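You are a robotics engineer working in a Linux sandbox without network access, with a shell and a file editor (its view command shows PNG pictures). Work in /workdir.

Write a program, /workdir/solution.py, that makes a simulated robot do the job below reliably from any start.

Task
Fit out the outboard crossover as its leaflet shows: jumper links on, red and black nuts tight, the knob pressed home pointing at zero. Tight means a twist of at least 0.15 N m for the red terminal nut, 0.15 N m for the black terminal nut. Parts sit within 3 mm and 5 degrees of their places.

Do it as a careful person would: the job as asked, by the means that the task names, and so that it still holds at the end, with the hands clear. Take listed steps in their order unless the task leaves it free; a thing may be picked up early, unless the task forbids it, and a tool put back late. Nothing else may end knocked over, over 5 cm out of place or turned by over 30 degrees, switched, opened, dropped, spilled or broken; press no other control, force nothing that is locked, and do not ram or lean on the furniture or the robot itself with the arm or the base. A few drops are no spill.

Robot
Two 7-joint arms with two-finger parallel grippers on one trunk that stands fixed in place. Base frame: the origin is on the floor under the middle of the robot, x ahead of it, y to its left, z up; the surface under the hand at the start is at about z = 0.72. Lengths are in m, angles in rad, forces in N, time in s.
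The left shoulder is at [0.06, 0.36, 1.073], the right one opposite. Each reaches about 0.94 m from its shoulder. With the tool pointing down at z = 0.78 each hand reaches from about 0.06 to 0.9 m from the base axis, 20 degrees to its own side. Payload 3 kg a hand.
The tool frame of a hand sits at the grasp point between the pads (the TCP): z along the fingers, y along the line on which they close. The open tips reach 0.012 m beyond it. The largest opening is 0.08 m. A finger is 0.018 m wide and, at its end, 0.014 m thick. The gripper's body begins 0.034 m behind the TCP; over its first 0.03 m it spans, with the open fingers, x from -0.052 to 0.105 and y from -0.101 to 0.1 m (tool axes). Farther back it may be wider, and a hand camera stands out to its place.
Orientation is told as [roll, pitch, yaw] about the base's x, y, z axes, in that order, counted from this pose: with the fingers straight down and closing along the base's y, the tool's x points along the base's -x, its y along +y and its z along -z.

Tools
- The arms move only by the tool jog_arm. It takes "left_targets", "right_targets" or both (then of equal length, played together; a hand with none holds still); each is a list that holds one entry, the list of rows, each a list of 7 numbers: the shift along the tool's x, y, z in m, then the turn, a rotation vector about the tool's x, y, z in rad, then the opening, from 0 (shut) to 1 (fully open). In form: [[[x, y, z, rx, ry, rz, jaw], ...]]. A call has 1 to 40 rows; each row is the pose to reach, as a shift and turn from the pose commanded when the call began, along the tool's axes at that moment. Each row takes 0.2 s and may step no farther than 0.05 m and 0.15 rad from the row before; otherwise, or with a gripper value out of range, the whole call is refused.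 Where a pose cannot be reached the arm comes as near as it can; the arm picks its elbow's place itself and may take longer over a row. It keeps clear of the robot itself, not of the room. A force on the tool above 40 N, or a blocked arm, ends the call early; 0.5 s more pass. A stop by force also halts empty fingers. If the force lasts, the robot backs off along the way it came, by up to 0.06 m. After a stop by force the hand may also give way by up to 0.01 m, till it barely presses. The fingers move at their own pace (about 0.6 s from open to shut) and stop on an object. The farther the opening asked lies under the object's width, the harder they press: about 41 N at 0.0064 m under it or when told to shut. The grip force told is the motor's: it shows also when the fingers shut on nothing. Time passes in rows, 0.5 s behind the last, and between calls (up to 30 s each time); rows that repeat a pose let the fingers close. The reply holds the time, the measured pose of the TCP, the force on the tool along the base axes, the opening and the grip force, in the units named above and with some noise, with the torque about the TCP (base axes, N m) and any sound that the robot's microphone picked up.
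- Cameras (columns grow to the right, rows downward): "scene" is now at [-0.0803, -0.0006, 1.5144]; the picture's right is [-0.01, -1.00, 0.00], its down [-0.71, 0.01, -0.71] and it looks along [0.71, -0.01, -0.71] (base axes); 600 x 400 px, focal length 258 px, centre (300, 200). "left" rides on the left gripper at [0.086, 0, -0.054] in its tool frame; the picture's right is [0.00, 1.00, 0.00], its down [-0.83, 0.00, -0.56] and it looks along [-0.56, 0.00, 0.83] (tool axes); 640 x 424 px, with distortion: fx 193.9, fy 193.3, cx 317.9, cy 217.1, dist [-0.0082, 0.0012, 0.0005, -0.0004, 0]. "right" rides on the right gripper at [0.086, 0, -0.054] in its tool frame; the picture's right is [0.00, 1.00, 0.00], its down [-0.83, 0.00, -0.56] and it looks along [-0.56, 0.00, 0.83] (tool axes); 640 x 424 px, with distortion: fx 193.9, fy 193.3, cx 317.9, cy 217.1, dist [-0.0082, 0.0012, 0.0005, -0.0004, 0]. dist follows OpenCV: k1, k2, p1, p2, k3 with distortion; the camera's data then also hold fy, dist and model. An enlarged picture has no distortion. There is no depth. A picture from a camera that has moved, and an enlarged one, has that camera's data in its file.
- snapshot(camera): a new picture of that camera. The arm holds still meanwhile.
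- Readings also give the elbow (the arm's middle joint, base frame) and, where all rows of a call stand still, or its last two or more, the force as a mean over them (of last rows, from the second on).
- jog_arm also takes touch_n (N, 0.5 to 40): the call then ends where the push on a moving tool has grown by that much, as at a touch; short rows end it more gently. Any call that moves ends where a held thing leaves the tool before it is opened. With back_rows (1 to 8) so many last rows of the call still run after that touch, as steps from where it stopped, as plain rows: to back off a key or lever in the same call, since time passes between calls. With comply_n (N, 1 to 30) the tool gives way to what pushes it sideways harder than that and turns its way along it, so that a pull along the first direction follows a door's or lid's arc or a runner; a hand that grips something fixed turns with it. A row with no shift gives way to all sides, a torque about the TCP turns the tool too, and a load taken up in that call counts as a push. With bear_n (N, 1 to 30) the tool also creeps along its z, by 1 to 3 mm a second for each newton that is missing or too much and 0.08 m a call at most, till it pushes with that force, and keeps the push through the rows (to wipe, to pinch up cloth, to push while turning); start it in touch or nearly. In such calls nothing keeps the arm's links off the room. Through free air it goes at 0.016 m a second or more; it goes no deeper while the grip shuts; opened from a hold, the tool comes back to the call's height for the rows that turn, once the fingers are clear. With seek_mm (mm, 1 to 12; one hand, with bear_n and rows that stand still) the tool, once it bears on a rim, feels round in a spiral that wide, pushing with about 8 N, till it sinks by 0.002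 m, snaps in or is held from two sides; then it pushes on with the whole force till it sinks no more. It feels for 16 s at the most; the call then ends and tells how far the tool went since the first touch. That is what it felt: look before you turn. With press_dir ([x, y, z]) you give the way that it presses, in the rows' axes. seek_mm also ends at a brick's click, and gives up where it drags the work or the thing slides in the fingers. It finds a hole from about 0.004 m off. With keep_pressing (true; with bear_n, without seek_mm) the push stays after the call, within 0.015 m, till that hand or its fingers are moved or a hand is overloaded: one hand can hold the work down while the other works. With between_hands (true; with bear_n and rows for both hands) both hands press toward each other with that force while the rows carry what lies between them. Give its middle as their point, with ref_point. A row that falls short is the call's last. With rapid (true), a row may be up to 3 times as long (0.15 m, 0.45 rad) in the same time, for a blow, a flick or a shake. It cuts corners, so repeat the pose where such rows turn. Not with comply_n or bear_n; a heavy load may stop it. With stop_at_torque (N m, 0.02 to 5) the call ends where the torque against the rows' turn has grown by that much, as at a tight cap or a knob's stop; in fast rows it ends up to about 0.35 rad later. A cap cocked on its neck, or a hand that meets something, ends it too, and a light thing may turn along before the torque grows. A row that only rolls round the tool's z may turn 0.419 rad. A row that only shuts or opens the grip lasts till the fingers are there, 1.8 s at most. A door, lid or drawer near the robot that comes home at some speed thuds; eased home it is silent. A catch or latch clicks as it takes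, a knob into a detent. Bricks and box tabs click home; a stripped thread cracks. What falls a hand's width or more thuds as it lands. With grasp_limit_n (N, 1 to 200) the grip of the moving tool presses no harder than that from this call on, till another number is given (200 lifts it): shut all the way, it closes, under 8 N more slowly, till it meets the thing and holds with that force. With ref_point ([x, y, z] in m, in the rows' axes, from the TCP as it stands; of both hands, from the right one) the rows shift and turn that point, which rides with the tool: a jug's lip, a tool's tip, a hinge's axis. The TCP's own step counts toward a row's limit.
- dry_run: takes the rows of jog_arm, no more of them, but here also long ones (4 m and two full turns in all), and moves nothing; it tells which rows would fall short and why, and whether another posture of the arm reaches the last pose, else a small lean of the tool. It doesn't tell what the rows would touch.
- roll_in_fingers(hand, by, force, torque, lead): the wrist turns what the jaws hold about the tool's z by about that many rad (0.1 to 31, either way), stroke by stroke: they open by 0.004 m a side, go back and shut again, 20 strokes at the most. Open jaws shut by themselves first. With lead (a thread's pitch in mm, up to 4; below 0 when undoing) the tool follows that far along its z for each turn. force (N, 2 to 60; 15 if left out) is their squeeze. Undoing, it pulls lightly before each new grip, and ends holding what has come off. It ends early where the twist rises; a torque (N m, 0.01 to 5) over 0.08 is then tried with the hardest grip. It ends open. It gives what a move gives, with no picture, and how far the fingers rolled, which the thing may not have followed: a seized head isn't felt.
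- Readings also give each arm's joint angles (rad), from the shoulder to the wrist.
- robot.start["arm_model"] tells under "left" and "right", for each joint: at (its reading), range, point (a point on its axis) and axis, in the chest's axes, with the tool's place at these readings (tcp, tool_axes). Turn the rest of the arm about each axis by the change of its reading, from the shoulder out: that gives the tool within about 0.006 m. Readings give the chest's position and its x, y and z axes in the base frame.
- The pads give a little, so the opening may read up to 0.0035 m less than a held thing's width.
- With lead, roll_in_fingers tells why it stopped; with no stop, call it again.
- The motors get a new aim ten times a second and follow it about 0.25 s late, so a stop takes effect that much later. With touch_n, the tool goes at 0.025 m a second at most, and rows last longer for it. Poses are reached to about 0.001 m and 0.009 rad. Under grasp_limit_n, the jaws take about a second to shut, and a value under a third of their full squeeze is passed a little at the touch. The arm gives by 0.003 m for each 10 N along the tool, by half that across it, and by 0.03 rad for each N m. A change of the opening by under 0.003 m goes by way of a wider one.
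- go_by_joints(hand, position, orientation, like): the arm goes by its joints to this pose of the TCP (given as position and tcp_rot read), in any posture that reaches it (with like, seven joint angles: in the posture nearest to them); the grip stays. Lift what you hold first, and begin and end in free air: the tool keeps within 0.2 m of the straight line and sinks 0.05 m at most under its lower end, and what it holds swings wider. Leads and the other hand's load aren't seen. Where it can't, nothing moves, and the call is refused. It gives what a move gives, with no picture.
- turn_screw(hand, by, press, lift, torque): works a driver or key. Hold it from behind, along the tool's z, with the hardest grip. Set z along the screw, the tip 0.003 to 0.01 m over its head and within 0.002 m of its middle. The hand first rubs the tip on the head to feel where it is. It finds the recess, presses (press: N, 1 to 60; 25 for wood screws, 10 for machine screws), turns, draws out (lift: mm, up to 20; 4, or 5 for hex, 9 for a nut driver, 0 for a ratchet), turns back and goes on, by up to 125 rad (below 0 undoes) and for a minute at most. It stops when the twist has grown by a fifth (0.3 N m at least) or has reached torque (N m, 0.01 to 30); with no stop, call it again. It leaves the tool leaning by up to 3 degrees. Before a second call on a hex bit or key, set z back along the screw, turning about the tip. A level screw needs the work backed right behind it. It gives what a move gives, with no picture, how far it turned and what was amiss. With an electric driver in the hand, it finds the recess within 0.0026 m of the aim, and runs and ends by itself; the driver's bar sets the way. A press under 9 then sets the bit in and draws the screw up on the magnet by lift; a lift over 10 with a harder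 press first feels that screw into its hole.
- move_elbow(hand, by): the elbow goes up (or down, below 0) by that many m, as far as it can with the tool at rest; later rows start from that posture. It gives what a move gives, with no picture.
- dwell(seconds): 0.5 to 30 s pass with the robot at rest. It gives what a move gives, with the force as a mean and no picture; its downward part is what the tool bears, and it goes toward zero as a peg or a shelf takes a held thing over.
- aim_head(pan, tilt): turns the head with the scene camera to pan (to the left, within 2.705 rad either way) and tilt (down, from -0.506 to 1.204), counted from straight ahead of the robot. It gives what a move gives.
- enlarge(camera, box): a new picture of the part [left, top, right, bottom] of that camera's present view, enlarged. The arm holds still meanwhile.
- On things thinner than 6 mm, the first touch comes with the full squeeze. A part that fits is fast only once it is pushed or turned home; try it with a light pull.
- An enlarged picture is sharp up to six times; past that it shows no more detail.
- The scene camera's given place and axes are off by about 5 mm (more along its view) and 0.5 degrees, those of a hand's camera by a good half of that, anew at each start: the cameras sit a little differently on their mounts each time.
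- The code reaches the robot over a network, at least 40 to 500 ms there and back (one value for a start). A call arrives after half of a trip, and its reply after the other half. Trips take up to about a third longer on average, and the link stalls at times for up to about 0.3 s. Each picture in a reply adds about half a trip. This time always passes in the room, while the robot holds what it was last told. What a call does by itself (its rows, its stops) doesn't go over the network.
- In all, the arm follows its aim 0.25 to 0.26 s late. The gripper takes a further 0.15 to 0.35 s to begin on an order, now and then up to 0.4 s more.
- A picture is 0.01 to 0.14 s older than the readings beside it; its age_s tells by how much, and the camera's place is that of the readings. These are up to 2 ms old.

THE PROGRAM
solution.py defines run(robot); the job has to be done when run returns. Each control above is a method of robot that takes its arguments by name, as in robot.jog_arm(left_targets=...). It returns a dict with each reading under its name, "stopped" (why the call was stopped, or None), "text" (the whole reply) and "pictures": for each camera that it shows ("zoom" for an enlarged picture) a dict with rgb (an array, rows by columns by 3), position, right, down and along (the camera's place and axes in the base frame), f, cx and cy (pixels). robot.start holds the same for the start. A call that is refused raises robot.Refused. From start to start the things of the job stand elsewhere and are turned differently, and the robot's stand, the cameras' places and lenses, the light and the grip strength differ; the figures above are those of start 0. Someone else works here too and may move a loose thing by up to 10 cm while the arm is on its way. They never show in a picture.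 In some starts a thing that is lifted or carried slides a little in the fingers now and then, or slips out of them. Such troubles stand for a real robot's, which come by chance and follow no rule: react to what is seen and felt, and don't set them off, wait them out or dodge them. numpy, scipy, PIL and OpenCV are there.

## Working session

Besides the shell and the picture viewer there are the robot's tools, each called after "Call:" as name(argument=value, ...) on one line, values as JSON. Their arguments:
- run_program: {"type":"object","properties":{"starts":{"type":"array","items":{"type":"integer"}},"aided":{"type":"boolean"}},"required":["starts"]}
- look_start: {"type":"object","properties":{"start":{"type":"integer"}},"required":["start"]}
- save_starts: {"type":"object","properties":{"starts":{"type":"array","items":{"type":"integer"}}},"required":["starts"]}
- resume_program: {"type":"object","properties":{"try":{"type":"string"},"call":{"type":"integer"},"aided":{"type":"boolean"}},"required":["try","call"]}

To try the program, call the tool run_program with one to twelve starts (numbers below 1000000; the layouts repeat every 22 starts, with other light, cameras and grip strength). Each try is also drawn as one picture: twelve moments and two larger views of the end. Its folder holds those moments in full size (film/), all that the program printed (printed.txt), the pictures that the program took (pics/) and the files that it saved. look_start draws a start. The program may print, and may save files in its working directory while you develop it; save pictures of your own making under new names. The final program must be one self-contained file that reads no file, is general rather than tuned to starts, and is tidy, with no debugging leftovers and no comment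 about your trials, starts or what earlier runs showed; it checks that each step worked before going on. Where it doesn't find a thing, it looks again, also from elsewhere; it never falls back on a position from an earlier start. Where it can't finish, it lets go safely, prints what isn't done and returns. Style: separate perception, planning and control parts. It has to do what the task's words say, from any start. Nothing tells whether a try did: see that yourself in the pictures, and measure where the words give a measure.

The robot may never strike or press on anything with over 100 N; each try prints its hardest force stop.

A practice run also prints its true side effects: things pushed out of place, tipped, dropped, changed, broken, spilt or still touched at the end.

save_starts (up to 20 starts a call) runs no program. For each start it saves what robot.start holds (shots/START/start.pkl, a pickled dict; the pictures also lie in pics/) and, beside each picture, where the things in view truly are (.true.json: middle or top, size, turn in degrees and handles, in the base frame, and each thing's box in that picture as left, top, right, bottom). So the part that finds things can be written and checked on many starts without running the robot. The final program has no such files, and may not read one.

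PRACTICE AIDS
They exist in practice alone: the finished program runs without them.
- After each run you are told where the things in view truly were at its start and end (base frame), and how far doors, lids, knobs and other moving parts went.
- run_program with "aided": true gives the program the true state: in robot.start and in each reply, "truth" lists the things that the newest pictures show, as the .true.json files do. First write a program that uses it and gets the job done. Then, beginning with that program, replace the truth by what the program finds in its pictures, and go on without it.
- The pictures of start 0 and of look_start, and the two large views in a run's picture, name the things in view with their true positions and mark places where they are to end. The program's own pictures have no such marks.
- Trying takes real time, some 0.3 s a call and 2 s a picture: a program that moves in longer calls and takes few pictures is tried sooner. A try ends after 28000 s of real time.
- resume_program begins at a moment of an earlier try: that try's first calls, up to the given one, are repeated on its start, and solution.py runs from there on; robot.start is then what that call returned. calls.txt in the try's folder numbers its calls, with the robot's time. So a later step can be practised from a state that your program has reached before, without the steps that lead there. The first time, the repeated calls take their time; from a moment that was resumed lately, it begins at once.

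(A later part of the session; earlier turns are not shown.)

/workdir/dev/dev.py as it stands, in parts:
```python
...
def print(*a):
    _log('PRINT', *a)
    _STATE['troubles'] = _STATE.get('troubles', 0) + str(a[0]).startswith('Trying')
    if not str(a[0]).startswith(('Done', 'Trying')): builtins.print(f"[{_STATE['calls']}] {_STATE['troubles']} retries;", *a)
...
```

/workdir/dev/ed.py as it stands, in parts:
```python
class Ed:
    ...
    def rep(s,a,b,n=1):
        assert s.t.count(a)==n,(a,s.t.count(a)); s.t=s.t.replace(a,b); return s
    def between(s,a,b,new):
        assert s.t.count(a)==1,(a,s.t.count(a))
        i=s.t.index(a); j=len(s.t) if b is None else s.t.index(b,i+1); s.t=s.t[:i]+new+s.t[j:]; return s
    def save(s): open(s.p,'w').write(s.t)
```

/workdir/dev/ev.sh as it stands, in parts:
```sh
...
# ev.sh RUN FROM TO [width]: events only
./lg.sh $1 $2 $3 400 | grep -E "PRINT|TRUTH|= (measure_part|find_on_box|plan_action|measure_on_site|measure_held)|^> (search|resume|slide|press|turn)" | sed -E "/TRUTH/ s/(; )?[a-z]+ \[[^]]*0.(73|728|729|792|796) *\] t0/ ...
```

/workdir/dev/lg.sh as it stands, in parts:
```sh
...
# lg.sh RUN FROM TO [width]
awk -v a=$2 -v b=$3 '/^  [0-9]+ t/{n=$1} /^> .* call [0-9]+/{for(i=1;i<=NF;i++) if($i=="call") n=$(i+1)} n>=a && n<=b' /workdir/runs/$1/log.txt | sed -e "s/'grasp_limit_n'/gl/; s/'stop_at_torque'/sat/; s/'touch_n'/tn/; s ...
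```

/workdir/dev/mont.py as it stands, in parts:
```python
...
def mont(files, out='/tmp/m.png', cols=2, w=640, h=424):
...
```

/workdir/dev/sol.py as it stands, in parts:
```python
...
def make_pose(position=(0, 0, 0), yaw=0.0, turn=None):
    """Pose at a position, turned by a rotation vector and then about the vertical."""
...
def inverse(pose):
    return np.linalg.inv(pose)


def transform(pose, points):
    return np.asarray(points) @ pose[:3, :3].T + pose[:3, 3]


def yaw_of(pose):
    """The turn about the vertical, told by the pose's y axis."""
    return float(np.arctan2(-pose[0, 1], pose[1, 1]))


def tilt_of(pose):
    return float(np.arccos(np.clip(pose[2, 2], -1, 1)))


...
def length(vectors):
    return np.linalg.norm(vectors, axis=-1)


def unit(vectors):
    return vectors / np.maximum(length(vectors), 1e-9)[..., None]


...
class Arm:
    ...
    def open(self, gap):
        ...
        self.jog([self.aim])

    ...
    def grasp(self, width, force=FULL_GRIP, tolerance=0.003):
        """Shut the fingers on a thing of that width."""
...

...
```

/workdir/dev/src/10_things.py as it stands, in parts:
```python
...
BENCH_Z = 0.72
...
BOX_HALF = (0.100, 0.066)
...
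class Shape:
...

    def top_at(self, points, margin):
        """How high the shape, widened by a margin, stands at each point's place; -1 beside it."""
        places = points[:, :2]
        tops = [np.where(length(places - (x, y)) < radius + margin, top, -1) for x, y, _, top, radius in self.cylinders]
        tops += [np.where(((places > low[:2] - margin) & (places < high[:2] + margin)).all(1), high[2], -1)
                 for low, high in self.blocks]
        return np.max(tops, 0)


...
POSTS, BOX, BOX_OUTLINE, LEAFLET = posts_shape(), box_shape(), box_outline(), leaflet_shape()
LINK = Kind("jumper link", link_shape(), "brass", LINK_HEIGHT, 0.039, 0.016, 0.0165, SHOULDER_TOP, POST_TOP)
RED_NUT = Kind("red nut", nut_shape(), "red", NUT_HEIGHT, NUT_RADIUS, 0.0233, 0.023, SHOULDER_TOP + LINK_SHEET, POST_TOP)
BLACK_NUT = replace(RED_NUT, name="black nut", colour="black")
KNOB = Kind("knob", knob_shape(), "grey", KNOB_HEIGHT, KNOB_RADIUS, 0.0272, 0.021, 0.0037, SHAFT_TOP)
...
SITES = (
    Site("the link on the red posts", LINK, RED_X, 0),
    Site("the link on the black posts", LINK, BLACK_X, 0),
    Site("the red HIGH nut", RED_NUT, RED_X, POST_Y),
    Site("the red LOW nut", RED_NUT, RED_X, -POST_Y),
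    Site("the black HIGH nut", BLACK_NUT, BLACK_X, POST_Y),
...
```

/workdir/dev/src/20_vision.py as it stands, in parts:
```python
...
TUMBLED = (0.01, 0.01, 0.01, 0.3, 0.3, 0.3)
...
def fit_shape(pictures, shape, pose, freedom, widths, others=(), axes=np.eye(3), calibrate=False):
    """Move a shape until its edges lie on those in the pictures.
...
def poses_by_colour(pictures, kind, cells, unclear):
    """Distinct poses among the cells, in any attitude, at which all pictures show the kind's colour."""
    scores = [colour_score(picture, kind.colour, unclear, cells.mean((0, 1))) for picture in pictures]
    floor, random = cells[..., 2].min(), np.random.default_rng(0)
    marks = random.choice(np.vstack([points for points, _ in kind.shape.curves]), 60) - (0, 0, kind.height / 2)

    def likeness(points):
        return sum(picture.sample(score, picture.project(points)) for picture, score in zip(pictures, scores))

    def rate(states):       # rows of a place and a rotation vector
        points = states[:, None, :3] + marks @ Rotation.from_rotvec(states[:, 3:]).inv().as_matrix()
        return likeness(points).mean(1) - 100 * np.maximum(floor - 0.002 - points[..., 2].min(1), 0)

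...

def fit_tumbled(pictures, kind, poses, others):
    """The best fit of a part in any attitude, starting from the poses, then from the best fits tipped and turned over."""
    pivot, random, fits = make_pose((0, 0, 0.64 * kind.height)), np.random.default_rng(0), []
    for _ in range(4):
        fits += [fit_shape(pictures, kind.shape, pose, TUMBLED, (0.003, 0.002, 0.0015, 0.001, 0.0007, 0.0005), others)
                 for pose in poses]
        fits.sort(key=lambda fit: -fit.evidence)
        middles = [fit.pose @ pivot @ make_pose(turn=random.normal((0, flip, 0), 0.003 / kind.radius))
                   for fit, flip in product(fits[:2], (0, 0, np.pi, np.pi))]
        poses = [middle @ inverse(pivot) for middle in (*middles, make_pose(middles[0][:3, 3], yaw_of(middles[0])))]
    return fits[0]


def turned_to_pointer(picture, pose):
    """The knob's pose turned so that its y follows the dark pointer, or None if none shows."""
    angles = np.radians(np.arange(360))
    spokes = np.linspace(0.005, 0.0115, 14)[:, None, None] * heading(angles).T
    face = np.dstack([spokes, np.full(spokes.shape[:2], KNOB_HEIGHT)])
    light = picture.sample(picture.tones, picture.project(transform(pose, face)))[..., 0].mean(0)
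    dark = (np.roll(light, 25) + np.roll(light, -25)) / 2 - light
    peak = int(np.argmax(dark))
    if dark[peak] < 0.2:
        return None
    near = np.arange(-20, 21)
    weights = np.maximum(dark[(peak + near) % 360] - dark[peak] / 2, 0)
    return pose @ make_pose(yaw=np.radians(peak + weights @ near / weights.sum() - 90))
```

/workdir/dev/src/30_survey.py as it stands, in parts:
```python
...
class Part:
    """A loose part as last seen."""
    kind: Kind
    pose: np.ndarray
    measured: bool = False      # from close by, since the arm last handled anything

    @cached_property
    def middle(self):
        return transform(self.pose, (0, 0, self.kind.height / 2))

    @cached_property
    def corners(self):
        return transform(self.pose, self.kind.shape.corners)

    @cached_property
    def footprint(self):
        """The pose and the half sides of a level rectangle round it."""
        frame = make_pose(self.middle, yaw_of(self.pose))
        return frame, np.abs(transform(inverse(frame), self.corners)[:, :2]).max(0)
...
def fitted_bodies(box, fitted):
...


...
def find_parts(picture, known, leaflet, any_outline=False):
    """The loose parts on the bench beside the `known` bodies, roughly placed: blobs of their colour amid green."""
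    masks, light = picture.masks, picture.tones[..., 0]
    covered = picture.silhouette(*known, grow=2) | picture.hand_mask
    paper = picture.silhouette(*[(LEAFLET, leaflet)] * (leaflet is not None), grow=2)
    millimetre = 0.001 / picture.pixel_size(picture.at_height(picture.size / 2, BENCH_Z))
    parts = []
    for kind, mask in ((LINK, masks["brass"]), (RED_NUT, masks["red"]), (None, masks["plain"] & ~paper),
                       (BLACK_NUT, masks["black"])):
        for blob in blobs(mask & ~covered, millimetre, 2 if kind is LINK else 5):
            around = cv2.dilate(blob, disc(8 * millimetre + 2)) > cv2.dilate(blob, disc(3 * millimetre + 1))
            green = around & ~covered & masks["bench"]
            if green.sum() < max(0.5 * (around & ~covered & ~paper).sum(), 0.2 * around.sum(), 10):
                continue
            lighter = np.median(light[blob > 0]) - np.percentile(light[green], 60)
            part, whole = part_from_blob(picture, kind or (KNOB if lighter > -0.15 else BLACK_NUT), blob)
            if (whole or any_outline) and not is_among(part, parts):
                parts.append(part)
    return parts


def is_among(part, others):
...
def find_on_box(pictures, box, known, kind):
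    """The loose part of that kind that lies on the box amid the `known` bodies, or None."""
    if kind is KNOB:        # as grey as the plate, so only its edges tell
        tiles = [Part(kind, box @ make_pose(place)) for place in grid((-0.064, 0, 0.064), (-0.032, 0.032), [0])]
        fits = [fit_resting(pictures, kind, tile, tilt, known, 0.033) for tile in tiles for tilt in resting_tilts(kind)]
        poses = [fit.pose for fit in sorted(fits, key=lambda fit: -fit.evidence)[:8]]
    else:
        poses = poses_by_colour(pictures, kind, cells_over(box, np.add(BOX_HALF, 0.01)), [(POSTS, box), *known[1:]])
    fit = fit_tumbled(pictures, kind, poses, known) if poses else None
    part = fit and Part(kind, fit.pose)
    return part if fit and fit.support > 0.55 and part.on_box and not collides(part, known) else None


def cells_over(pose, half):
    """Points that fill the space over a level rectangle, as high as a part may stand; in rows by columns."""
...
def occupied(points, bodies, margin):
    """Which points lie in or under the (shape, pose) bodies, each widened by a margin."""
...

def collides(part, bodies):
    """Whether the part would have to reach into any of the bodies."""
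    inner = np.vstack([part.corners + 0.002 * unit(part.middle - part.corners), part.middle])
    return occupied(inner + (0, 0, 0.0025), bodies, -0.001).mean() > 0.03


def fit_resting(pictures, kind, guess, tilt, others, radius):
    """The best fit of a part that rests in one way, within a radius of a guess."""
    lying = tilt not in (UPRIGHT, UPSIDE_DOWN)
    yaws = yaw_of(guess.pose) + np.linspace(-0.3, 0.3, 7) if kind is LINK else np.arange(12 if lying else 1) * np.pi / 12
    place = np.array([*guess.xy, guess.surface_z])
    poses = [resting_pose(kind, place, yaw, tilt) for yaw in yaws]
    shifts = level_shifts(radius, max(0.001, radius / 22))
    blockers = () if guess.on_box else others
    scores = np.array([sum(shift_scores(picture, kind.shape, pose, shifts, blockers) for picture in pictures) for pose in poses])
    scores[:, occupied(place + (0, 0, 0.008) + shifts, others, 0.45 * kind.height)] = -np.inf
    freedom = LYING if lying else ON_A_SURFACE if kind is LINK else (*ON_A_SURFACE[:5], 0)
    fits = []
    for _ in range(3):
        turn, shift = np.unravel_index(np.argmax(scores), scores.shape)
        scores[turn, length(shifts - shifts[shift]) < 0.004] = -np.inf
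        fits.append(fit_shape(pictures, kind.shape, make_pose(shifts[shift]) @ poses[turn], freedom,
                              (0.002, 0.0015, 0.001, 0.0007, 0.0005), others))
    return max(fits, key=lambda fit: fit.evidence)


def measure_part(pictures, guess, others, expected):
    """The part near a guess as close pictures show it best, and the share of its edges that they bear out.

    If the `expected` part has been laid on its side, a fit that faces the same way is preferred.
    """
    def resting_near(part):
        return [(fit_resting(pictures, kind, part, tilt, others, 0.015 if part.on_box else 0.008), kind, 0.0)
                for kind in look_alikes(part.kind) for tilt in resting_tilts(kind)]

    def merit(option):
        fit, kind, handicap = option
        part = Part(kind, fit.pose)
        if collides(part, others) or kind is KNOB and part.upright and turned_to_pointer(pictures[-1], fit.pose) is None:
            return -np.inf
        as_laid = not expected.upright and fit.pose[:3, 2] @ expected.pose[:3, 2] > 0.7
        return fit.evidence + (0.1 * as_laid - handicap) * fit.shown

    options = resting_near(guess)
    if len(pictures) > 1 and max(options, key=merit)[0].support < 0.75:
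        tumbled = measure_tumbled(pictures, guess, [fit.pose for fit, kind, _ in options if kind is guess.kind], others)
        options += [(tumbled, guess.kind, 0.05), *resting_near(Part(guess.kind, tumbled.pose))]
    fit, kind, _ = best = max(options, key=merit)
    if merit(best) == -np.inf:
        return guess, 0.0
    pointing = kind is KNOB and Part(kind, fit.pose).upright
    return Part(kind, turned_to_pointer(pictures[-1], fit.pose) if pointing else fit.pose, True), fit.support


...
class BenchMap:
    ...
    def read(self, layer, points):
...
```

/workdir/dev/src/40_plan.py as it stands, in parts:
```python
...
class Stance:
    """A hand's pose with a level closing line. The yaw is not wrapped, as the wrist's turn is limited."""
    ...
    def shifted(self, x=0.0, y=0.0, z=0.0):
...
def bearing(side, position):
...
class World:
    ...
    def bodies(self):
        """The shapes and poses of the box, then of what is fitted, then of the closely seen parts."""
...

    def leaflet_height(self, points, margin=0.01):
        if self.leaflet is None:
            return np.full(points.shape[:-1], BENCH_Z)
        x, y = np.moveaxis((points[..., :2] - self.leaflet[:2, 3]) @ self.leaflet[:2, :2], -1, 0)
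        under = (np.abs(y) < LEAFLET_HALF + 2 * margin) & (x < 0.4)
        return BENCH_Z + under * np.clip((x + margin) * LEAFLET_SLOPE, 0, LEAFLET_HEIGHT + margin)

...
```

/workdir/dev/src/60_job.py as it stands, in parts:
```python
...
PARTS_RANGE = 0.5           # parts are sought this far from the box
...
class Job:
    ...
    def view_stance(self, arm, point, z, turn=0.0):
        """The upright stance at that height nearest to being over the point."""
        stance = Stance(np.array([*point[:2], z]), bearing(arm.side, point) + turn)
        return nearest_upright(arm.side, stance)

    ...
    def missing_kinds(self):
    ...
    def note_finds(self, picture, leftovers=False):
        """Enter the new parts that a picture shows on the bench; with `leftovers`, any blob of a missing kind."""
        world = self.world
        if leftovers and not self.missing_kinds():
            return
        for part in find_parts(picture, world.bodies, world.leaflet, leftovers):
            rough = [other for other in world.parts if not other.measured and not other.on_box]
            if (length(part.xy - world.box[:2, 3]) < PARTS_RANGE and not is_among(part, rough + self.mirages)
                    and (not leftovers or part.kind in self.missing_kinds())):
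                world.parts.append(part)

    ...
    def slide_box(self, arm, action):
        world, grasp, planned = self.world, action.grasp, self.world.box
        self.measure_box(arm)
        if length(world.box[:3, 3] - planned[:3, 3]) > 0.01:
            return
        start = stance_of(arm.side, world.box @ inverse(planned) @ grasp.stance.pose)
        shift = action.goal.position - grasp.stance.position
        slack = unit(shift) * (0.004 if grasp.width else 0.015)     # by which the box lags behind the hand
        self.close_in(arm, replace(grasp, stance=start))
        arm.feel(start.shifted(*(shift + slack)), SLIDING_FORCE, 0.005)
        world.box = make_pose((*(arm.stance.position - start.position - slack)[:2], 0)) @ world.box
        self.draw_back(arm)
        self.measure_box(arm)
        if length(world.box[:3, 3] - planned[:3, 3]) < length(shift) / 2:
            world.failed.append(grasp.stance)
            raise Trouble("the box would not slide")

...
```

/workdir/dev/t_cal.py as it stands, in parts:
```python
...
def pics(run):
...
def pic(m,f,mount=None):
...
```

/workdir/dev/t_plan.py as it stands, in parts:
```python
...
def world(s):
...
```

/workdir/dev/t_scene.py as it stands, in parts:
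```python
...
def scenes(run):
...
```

```bash
cd /workdir/dev; grep -nE "= read_scene|TRUTH|PRINT|= find_on_box|= measure_part|= plan_action" ../runs/023_start13/log.txt | sed -n 1,32p | sed -E 's/leaflet \[[^]]*\] yaw [-0-9.]+ tilt 0.0//; s/ (red|black|grey)\[[^]]*\]//g; s/; (red|black|treble) \[[^]]*\] t[0-9]+//g; s/np.float64//g' | cut -c1-170; python3 - <<'E'
from t_scene import *
S=scenes('023_start13'); print(len(S)); pic=S[3](); mont([pic.rgb],cols=1,w=1100,h=733)
E
```

```text
6:    TRUTH jumper [0.393 0.156 0.728] t0; jumper [ 0.401 -0.065  0.728] t0
10:    = read_scene box [620.6  84.3 778. ] yaw -109.8 tilt 0.0  brass[0.406 0.157] brass[ 0.409 -0.068]
11:    = plan_action right jumper link the link on the red posts goal None at [ 0.4092 -0.0676  0.7365] y0.08 l0 w0.016 play0.016
43:    = read_scene box [606.5  86.5 778. ] yaw -109.8 tilt 0.0  brass[0.392 0.159] brass[ 0.395 -0.065]
45:    = plan_action right jumper link the link on the red posts goal None at [ 0.3952 -0.0653  0.7365] y0.08 l0 w0.016 play0.016
49:    = measure_part 1 views jumper link s0.95 mid [401.3 -64.4 727.8] yaw -85 tilt 0
50:    = plan_action right jumper link the link on the red posts goal None at [ 0.4013 -0.0644  0.7365] y0.09 l0 w0.016 play0.016
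57:PRINT Trying again: the fingers stopped at 0 mm instead of 16 mm.
67:    TRUTH jumper [0.393 0.156 0.728] t0; jumper [ 0.344 -0.098  0.728] t0
71:    = read_scene box [606.3  86.4 778. ] yaw -109.9 tilt 0.0  brass[0.392 0.159] brass[ 0.337 -0.1  ]
110:    = find_on_box jumper link None
111:    = plan_action right jumper link the link on the red posts goal None at [ 0.3368 -0.0997  0.7365] y0.08 l0 w0.016 play0.016
118:    = measure_part 1 views jumper link s0.97 mid [343.7 -98.2 727.8] yaw -85 tilt 0
119:    = plan_action right jumper link the link on the red posts goal None at [ 0.3437 -0.0982  0.7365] y0.09 l0 w0.016 play0.016
128:PRINT Trying again: the jumper link slipped out of the fingers.
136:    TRUTH jumper [0.393 0.156 0.728] t0; jumper [ 0.393 -0.055  0.728] t0
140:    = read_scene box [606.6  86.5 778. ] yaw -109.9 tilt 0.0  brass[0.392 0.159] brass[ 0.387 -0.056]
149:    = find_on_box jumper link None
156:    = plan_action right jumper link the link on the red posts goal None at [ 0.3868 -0.0558  0.7365] y0.01 l0 w0.016 play0.016
162:    = measure_part 1 views jumper link s0.94 mid [392.9 -54.7 727.8] yaw -89 tilt 0
163:    = plan_action right jumper link the link on the red posts goal None at [ 0.3929 -0.0547  0.7365] y0.03 l0 w0.016 play0.016
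174:PRINT Trying again: DEV let go of the jumper link.
180:    TRUTH jumper [0.393 0.156 0.728] t0; jumper [0.446 0.132 0.728] t180
184:    = read_scene box [606.5  86.4 778. ] yaw -109.9 tilt 0.0 
193:    = find_on_box jumper link None
224:    = plan_action left jumper link the link on the red posts goal None at [0.4191 0.1411 0.7365] y-0.50 l0 w0.016 play0.016
227:    = measure_part 1 views jumper link s0.30 mid [416.6 138.9 727.8] yaw -119 tilt 180
229:    = measure_part 2 views jumper link s0.82 mid [445.8 131.5 727.8] yaw -75 tilt 180
230:    = plan_action left jumper link None goal (array([0.3851, 0.0441, 0.7372]), (-1.31), (0.75)) at [0.4451 0.1341 0.7399] y-1.31 l-0.45 w0.0764 play0.016
243:    = plan_action left jumper link None goal (array([0.38  , 0.0478, 0.7421]), (-1.31), (0.75)) at [0.38   0.0628 0.7377] y-1.31 l-0.45 w0.02 play0.016
246:    = measure_part 1 views jumper link s0.81 mid [382.6  52.6 727.3] yaw -74 tilt 92
249:    = measure_part 2 views jumper link s0.73 mid [382.2  53.1 728.3] yaw -74 tilt 91
6
```

View /tmp/m.png

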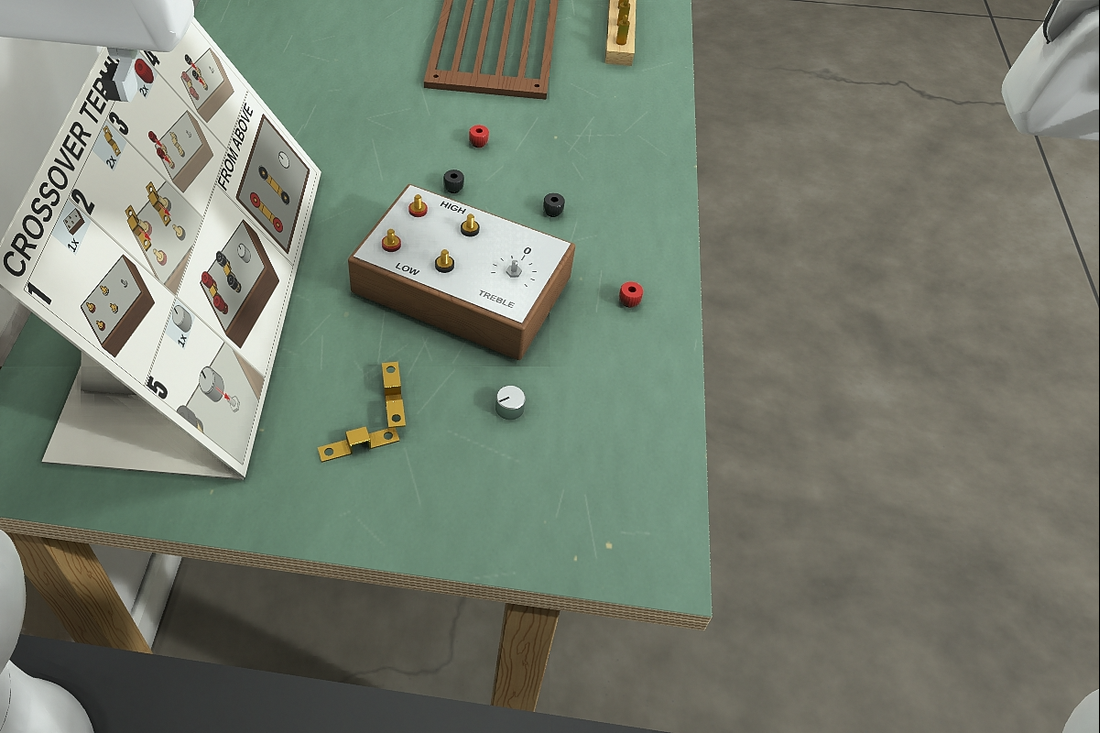

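```bash
cd /workdir/dev; show(){ grep -n "$2" ../runs/023_start$1/log.txt | cut -d: -f1 | while read n; do sed -n "$((n-$3)),$((n))p" ../runs/023_start$1/log.txt | grep -vE "^> (view|recover)" | sed -E "s/'touch_n'/tn/; s/'grasp_limit_n'/gl/; s/stopped in row.*/STOP/; s/np.float64//g; s/  +/ /g" | cut -c1-150; echo --; done; }; show 9 "would not slide" 13 | grep -E "tn: 26|fit box|gl|--|plan_a"; show 11 "would not slide" 15 | grep -E "tn: 26|fit box|gl|--|plan_a"; grep -E "plan_action (left|right) None" ../runs/023_start{9,11}/log.txt | sed 's/np.float64//g; s/.*start//; s/log.txt: *= plan_action//' | cut -c1-170
```

```text
 179 t328 r n1 {gl: 200} p[ 775.8 -104.5 798.6] y1.57 l0.00 q0.2 gap7.4 g26 F[0.9, 0.0, -0.1] T0.01 
 180 t329 r n6 {tn: 26.0} p[ 783.1 -102.9 798.8] y1.58 l-0.00 q0.2 gap7.3 g26 F[7.7, 4.1, -0.2] T0.01 STOP
 fit box pic187 s0.87 n473 [ 762.5 -124.2 778. ] yaw 149.1 tilt 0.0
--
 fit box pic259 s0.87 n477 [ 762.3 -124.3 778. ] yaw 149.0 tilt 0.0
 263 t491 r n1 {gl: 200} p[ 753.2 -152.3 799.1] y0.00 l-0.00 q-0.1 gap7.4 g27 F[-0.5, -0.1, 0.5] T-0.01 
 264 t492 r n4 {tn: 26.0} p[ 751.9 -157.1 799.1] y0.01 l-0.00 q-0.0 gap7.5 g26 F[-0.2, 15.2, 0.5] T0.0 
 fit box pic269 s0.89 n481 [ 761.2 -129.1 778. ] yaw 149.3 tilt 0.0
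--
 fit box pic136 s0.90 n441 [804.7 -48.1 778. ] yaw -13.8 tilt 0.0
 140 t232 r n1 {gl: 200} p[738.5 -31.2 800.4] y1.33 l-0.00 q0.1 gap15.6 g20 F[-0.5, 0.3, 0.2] T0.0 
 141 t237 r n30 {tn: 26.0} p[ 709. -129.8 799.5] y1.33 l0.00 q0.1 gap0.2 g15 F[-0.6, -0.8, 0.5] T-0.01 STOP
 fit box pic146 s0.25 n121 [ 774.7 -136.5 778. ] yaw -14.7 tilt 0.0
 fit box pic149 s0.90 n485 [781.2 -77.9 778. ] yaw 2.3 tilt 0.0
 fit box pic149 s0.51 n277 [781.1 -77.9 778. ] yaw -177.6 tilt 0.0
--
 fit box pic175 s0.92 n468 [780.8 -77.5 778. ] yaw 2.4 tilt 0.0
 179 t300 r n1 {gl: 200} p[712.2 -80.4 801.1] y1.61 l0.00 q0.2 gap15.7 g20 F[0.0, 0.1, 0.2] T-0.05 
 180 t306 r n27 {tn: 26.0} p[ 694.1 -191. 800.8] y1.61 l0.00 q0.2 gap0.0 g15 F[0.0, 0.4, 0.4] T-0.01 STOP
 fit box pic185 s0.22 n109 [ 762.5 -178. 778. ] yaw 2.0 tilt 0.0
 fit box pic188 s0.90 n477 [ 752.3 -120.2 778. ] yaw 17.4 tilt 0.0
 fit box pic188 s0.50 n265 [ 752.2 -120.3 778. ] yaw -162.6 tilt 0.0
--
 fit box pic213 s0.91 n465 [ 752.4 -119.9 778. ] yaw 17.5 tilt 0.0
 217 t369 r n1 {gl: 200} p[ 687.3 -140. 800.6] y1.87 l0.00 q0.3 gap15.9 g20 F[0.4, 0.2, 0.7] T-0.04 
 218 t372 r n14 {tn: 26.0} p[ 690. -195.8 804.4] y1.89 l-0.01 q0.3 gap15.4 g20 F[4.1, 14.6, 1.5] T0.14 
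 fit box pic223 s0.14 n67 [ 750.1 -171.5 778. ] yaw 17.1 tilt 0.0
 fit box pic226 s0.91 n486 [ 741. -145.8 778. ] yaw 28.4 tilt 0.0
 fit box pic226 s0.48 n251 [ 740.9 -145.8 778. ] yaw -151.7 tilt 0.0
--
9/ right None None goal (array([ 0.7477, -0.1571,  0.7985]), (-0.38), 0) at [ 0.7677 -0.1071  0.7985] y-0.38 l0 w0.0078 play0.016
9/ right None None goal (array([ 0.7954, -0.1044,  0.7985]), (1.57), 0) at [ 0.7754 -0.1044  0.7985] y1.57 l0 w0.0078 play0.016
9/ right None None goal (array([ 0.7529, -0.1623,  0.7985]), (0.0), 0) at [ 0.7529 -0.1523  0.7985] y0.00 l0 w0.0078 play0.016
9/ right None None goal (array([ 0.7616, -0.1572,  0.7985]), (1.57), 0) at [ 0.7516 -0.1572  0.7985] y1.57 l0 w0.0078 play0.016
9/ right None None goal (array([ 0.7456, -0.1517,  0.801 ]), 1.08, 0) at [ 0.7756 -0.1317  0.801 ] y1.08 l0 w0.016 play0.016
9/ right None None goal (array([ 0.7371, -0.1499,  0.801 ]), 1.09, 0) at [ 0.7471 -0.1499  0.801 ] y1.09 l0 w0.016 play0.016
11/ right None None goal (array([ 0.6986, -0.1617,  0.801 ]), 1.33, 0) at [ 0.7386 -0.0317  0.801 ] y1.33 l0 w0.016 play0.016
11/ right None None goal (array([ 0.6928, -0.2004,  0.801 ]), 1.61, 0) at [ 0.7128 -0.0804  0.801 ] y1.61 l0 w0.016 play0.016
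11/ right None None goal (array([ 0.6872, -0.2004,  0.801 ]), 1.88, 0) at [ 0.6872 -0.1404  0.801 ] y1.88 l0 w0.016 play0.016
```

```bash
cd /workdir/dev; for s in 9 18; do grep -E "TRUTH|PRINT|= measure_part|= plan_action" ../runs/023_start$s/log.txt | grep -B3 -A1 "instead of 16" | sed -E 's/; (red|black|treble) \[[^]]*\] t[0-9]+//g; s/np.float64//g; s/  +/ /g; s/jumper link//; s/Trying again: //' | cut -c1-170; echo ======; done; grep -B8 "out of reach" ../runs/023_start11/log.txt | cut -c1-150
```

```text
 = measure_part 1 views  s0.18 mid [742.6 5.4 785.8] yaw -169 tilt 180
 = measure_part 2 views  s0.73 mid [768.9 -82.9 828.1] yaw -118 tilt 164
 = plan_action right  None goal (array([ 0.6186, -0.0381, 0.7351]), (-0.46), 0.0) at [ 0.7686 -0.0831 0.8326] y-0.46 l0 w0.016 play0.016
PRINT the fingers stopped at 0 mm instead of 16 mm.
 TRUTH jumper [0.745 0.08 0.728] t0; jumper [0.766 0.051 0.729] t11
--
 = measure_part 1 views  s0.36 mid [739.4 -2.1 786.4] yaw -179 tilt 87
 = measure_part 2 views  s0.68 mid [695.8 39.7 838.3] yaw 148 tilt 66
 = plan_action left  None goal (array([ 0.618 , -0.0247, 0.771 ]), (-1.46), 0.0) at [0.693 0.0353 0.8517] y-1.46 l0 w0.0155 play0.016
PRINT the fingers stopped at 0 mm instead of 16 mm.
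 TRUTH jumper [0.745 0.08 0.728] t0; jumper [0.766 0.051 0.729] t11
--
 = measure_part 1 views  s0.30 mid [737. -1.5 785.8] yaw 155 tilt 180
 = measure_part 2 views  s0.92 mid [695.3 -62.5 840.4] yaw 59 tilt 76
 = plan_action left  None goal (array([ 0.6286, -0.0136, 0.7494]), (-0.39), 0.0) at [ 0.6886 -0.0586 0.8418] y-0.39 l0 w0.0155 play0.016
PRINT the fingers stopped at 0 mm instead of 16 mm.
 TRUTH jumper [0.745 0.08 0.728] t0; jumper [0.766 0.051 0.729] t11
======
 = measure_part 1 views  s0.84 mid [695.5 113.1 727.8] yaw -71 tilt 180
 = measure_part 2 views  s0.80 mid [695.5 113.2 727.8] yaw -71 tilt 180
 = plan_action left  None goal (array([0.7823, 0.1821, 0.7556]), (-1.87), 0.0) at [0.7373 0.0771 0.8776] y-1.87 l0 w0.016 play0.016
PRINT the fingers stopped at 0 mm instead of 16 mm.
 TRUTH jumper [0.849 0.1 0.728] t0; jumper [0.695 0.113 0.728] t180
--
 = measure_part 1 views  s0.07 mid [731.5 98.2 785.8] yaw 160 tilt 180
 = measure_part 2 views  s0.78 mid [714.5 4.2 823. ] yaw -68 tilt 105
 = plan_action right  None goal (array([ 0.7061, -0.2841, 0.7358]), (0.36), 0.0) at [0.7061 0.0009 0.8284] y0.36 l0 w0.0155 play0.016
PRINT the fingers stopped at 0 mm instead of 16 mm.
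 TRUTH jumper [0.849 0.1 0.728] t0; jumper [0.695 0.113 0.728] t180
--
 = measure_part 1 views  s0.70 mid [715.6 120.7 728.2] yaw -89 tilt 91
 = measure_part 2 views  s0.72 mid [715.8 120.7 727.6] yaw -90 tilt 91
 = plan_action right  None goal (array([ 0.8211, -0.1753, 0.7573]), (0.57), 0.0) at [0.7011 0.0797 0.793 ] y0.57 l0 w0.016 play0.016
PRINT the fingers stopped at 0 mm instead of 16 mm.
 TRUTH jumper [0.849 0.1 0.728] t0; jumper [0.716 0.12 0.728] t90
======
> set_down ['left', ''] call 870 real 1427
  871 t1665 l n17  p[621.6  58.5 752.3] y-0.90 l0.75 q-0.1 gap26.7 g20 F[0.2, -0.2, 0.0] T0.0  
  872 t1667 l n5 {'touch_n': 3} p[621.4  58.8 738.9] y-0.90 l0.75 q-0.1 gap26.7 g20 F[-0.2, 0.0, -0.4] T-0.03 stopped in row 5 (left hand): the force 
  873 t1668 l n1  p[621.3  58.8 738.9] y-0.90 l0.75 q-0.1 gap36.9 g0 F[0.2, -0.7, 0.9] T0.01  
  874 t1669 l n3  p[626.   51.6 750.2] y-0.90 l0.75 q-0.1 gap36.9 g0 F[0.0, -0.1, -0.4] T-0.01  
  875 t1670 l n2  p[625.9  51.7 750.3] y-0.90 l0.75 q-0.1 gap36.9 g0 F[-0.2, -0.6, 0.0] T-0.07  
  876 t1671 l n2  p[626.1  51.8 751.1] y-0.90 l0.75 q-0.1 gap36.9 g0 F[0.0, -0.7, 0.5] T-0.03  
  877 t1672 l n2  p[626.2  50.7 752.8] y-0.90 l0.75 q-0.1 gap36.9 g0 F[0.3, 0.3, -0.1] T-0.02  
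PRINT Trying again: the left hand did not arrive: out of reach.
```

```bash
cd /workdir/dev; python3 - <<'E'
from ed import Ed
v=Ed('20_vision.py')
i=v.t.index('def fit_tumbled('); j=v.t.index('def turned_to_pointer'); v.t=v.t[:i]+v.t[j:]
v.rep('''random.choice(np.vstack([points for points, _ in kind.shape.curves]), 60)''','''random.choice(kind.shape.edge_points, 60)''')
v.save()
e=Ed('10_things.py')
e.rep('''    def top_at(self, points, margin):''','''    @cached_property
    def edge_points(self):
        return np.vstack([points for points, _ in self.curves])

    def top_at(self, points, margin):''')
e.save()
e=Ed('30_survey.py')
e.between('def collides(','def fit_resting','''def plausible(fit, kind, others):
    """Whether a part could be there: well in view, resting on something, and not reaching into the other bodies."""
    part = Part(kind, fit.pose)
    inner = np.vstack([part.corners + 0.002 * unit(part.middle - part.corners), part.middle]) + (0, 0, 0.0025)
    under = transform(fit.pose, kind.shape.edge_points) - (0, 0, 0.003)
    rests = under[:, 2].min() < BENCH_Z or occupied(under, others, 0.005).any()
    return fit.shown > 60 and rests and inner[:, 2].min() > BENCH_Z and occupied(inner, others, -0.001).mean() < 0.03


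def fit_tumbled(pictures, kind, poses, others):
    """The best plausible fit in any attitude, from the poses and then from the best fits tipped and flipped; or None."""
    pivot, random, fits = make_pose((0, 0, 0.64 * kind.height)), np.random.default_rng(0), []
    for _ in range(4 if poses else 0):
        fits += [fit_shape(pictures, kind.shape, pose, TUMBLED, (0.003, 0.002, 0.0015, 0.001, 0.0007, 0.0005), others)
                 for pose in poses]
        fits.sort(key=lambda fit: -fit.evidence * (fit.shown > 60) + 1000 * (fit.shown <= 60))
        middles = [fit.pose @ pivot @ make_pose(turn=random.normal((0, flip, 0), 0.003 / kind.radius))
                   for fit, flip in product(fits[:2], (0, 0, np.pi, np.pi))]
        poses = [middle @ inverse(pivot) for middle in (*middles, make_pose(middles[0][:3, 3], yaw_of(middles[0])))]
    return next((fit for fit in fits if plausible(fit, kind, others)), None)


''')
e.rep('''fits.sort(key=lambda fit: -fit.evidence * (fit.shown > 60) + 1000 * (fit.shown <= 60))''','''fits.sort(key=lambda fit: -fit.evidence - 0.3 * fit.found)''')
e.rep('''    fit = fit_tumbled(pictures, kind, poses, known) if poses else None
    part = fit and Part(kind, fit.pose)
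    return part if fit and fit.support > 0.55 and part.on_box and not collides(part, known) else None
''','''    fit = fit_tumbled(pictures, kind, poses, known)
    if fit is None or fit.support < 0.55 or fit.shown < 70 * len(pictures):
        return None
    part = Part(kind, fit.pose)
    return part if part.on_box and (np.abs(transform(inverse(box), part.middle)[:2]) < np.add(BOX_HALF, 0.004)).all() else None
''')
e.rep('''        part = Part(kind, fit.pose)
        if collides(part, others) or kind is KNOB and part.upright and turned_to_pointer(pictures[-1], fit.pose) is None:
            return -np.inf
''','''        blank = kind is KNOB and Part(kind, fit.pose).upright and turned_to_pointer(pictures[-1], fit.pose) is None
        if blank or not plausible(fit, kind, others):
            return -np.inf
''')
e.rep('''        options += [(tumbled, guess.kind, 0.05), *resting_near(Part(guess.kind, tumbled.pose))]
''','''        options += [(tumbled, guess.kind, 0.05), *resting_near(Part(guess.kind, tumbled.pose))] if tumbled else []
''')
e.rep('''            if green.sum() < max(0.5 * (around & ~covered & ~paper).sum(), 0.2 * around.sum(), 10):
                continue
''','''            drawn = paper[blob > 0].mean() > 0.75
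            if drawn or green.sum() < max(0.5 * (around & ~covered & ~paper).sum(), 0.2 * around.sum(), 10):
                continue
''')
e.save()
e=Ed('40_plan.py')
e.rep('''    def leaflet_height(self, points, margin=0.01):''','''    def past_leaflet(self, point):
        """How far a point lies behind the line of the leaflet's lower edge, where the wall is not far."""
        return 0.0 if self.leaflet is None else max(transform(inverse(self.leaflet), (*point[:2], BENCH_Z))[0], 0.0)

    def leaflet_height(self, points, margin=0.01):''')
e.save()
e=Ed('60_job.py')
e.rep('''        """The upright stance at that height nearest to being over the point."""
        stance = Stance(np.array([*point[:2], z]), bearing(arm.side, point) + turn)
''','''        """The upright stance at that height nearest to being over the point, and not behind the leaflet."""
        stance = Stance(np.array([*point[:2], z]), bearing(arm.side, point) + turn)
        if self.world.past_leaflet(point):
            stance = stance.shifted(*(-self.world.past_leaflet(point) * self.world.leaflet[:3, 0]))
''')
e.rep('''            if (length(part.xy - world.box[:2, 3]) < PARTS_RANGE and not is_among(part, rough + self.mirages)
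                    and (not leftovers or part.kind in self.missing_kinds())):
''','''            within = length(part.xy - world.box[:2, 3]) < PARTS_RANGE and world.past_leaflet(part.xy) < 0.1
            if within and not is_among(part, rough + self.mirages) and (not leftovers or part.kind in self.missing_kinds()):
''')
e.rep('''(0.004 if grasp.width else 0.015)''','''(0.007 if grasp.width else 0.018)''')
e.save()
E
./build.sh lib; cat > t_all_strays.py <<'E'
# every three-view search in the drop runs: what find_on_box says, against the truth
from t_cal import *
import re
K={'jumper link':LINK,'red nut':RED_NUT,'black nut':BLACK_NUT,'knob':KNOB}
def cases(run):
    P,M=pics(run); L=open(f'../runs/{run}/log.txt').read().split('\n'); fitted=[]; c=sorted(P)
    for i,l in enumerate(L):
        if l.startswith('PRINT Done'): fitted.append([s for s in SITES if s.name in l][0])
        if l.startswith('> view_box'): at=int(re.search(r'call (\d+)',l).group(1))
        if 'TRUTH' in l: tr=l
        if '= find_on_box' in l:
            kind=[k for n,k in K.items() if n in l][0]; calls=[k for k in c if k>at][:3]
            box=[m for m in M if m.get('fit')=='box' and m['call'] and m['call']<=at and m['support']>0.55][-1]['pose']
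            on=[t for t in re.findall(r'(\w+) \[([^\]]*)\] t(\d+)',tr) if float(t[1].split()[2])>0.775 and not any(length(np.array(t[1].split(),float)[:2]-s.pose(box)[:2,3])<0.004 for s in fitted)]
            yield [pic(*P[k]) for k in calls],box,list(fitted),kind,on,calls,l.split('find_on_box')[1]
if __name__=='__main__':
  for run in sys.argv[2:]:
    for ps,box,fitted,kind,on,calls,old in cases(run):
        if (kind is KNOB)!=(sys.argv[1]=='knob') or (not on and 'None' in old): continue
        p=find_on_box(ps,box,[(BOX,box),*fitted_bodies(box,fitted)],kind)
        print(run[4:],calls[0],old,'|',p and (p.middle.round(3).tolist(),round(np.degrees(tilt_of(p.pose)))),'| truth',[' '.join(t) for t in on],flush=True)
E
(python3 t_all_strays.py other 023_start{2,9,13,4} > /tmp/a.txt &  python3 t_all_strays.py other 023_start{11,6,18,14} > /tmp/b.txt; wait); cat /tmp/a.txt /tmp/b.txt; grep -h -B22 "find_on_box knob" ../runs/023_start*/log.txt | grep -E "TRUTH|find_on_box" | sed -E 's/.*(treble[^;]*).*/\1/' | paste - - | cut -c1-150
```

```text
start2 480  black nut [ 0.665 -0.002  0.803] tilt 2 | ([0.665, -0.002, 0.803], 2) | truth ['black  0.665 -0.003  0.803 0']
start9 287  jumper link [ 0.74  -0.008  0.793] tilt 143 | None | truth []
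start9 326  jumper link [ 0.74  -0.016  0.794] tilt 112 | None | truth []
start9 366  jumper link [ 0.747 -0.001  0.784] tilt 153 | None | truth []
start9 540  jumper link [ 0.732 -0.056  0.786] tilt 4 | ([0.732, -0.056, 0.786], 4) | truth ['jumper  0.732 -0.056  0.787 3']
start9 807  red nut [ 0.761 -0.212  0.788] tilt 2 | ([0.761, -0.212, 0.788], 2) | truth ['red  0.76  -0.213  0.788 0']
start13 390  red nut [0.674 0.159 0.787] tilt 1 | ([0.674, 0.159, 0.787], 1) | truth ['red 0.673 0.16  0.788 0']
start4 132  jumper link [0.762 0.042 0.785] tilt 2 | ([0.762, 0.042, 0.785], 2) | truth ['jumper 0.762 0.043 0.786 0']
start4 221  red nut [ 0.744 -0.049  0.787] tilt 2 | ([0.744, -0.049, 0.787], 2) | truth ['red  0.744 -0.049  0.788 0']
start11 365  red nut [ 0.667 -0.152  0.803] tilt 1 | ([0.667, -0.152, 0.803], 1) | truth ['red  0.667 -0.153  0.803 0']
start11 664  black nut [ 0.779 -0.133  0.787] tilt 179 | ([0.779, -0.133, 0.787], 179) | truth ['black  0.779 -0.133  0.788 180']
start6 186  jumper link [0.71  0.027 0.791] tilt 0 | ([0.71, 0.027, 0.791], 0) | truth ['jumper 0.71  0.027 0.792 0']
start18 56  jumper link [0.736 0.079 0.868] tilt 146 | None | truth []
start18 99  jumper link [0.742 0.096 0.858] tilt 156 | None | truth []
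start18 219  jumper link [0.777 0.098 0.849] tilt 123 | None | truth []
start18 264  jumper link [0.752 0.091 0.829] tilt 104 | None | truth []
start18 728  black nut [ 0.728 -0.031  0.803] tilt 0 | ([0.728, -0.031, 0.803], 0) | truth ['black  0.728 -0.032  0.803 0']
start14 45  jumper link [0.722 0.022 0.787] tilt 106 | ([0.722, 0.022, 0.787], 106) | truth ['jumper 0.72  0.023 0.786 90']
start14 209  jumper link [0.865 0.026 0.842] tilt 60 | None | truth []
treble [ 0.774 -0.095  0.792] t86	    = find_on_box knob [ 0.774 -0.095  0.791] tilt 87
treble [0.62  0.06  0.729] t0	    = find_on_box knob None
treble [ 0.718 -0.041  0.729] t0	    = find_on_box knob None
treble [0.595 0.148 0.729] t0	    = find_on_box knob None
treble [0.624 0.057 0.792] t86	    = find_on_box knob [0.624 0.057 0.792] tilt 86
treble [0.62  0.086 0.787] t0	    = find_on_box knob [0.62  0.085 0.787] tilt 1
treble [0.603 0.054 0.787] t0	    = find_on_box knob [0.603 0.054 0.787] tilt 3
treble [0.576 0.1   0.734] t86	    = find_on_box knob None
treble [0.63  0.047 0.729] t0	    = find_on_box knob None
treble [ 0.684 -0.117  0.79 ] t0	    = find_on_box knob None
```

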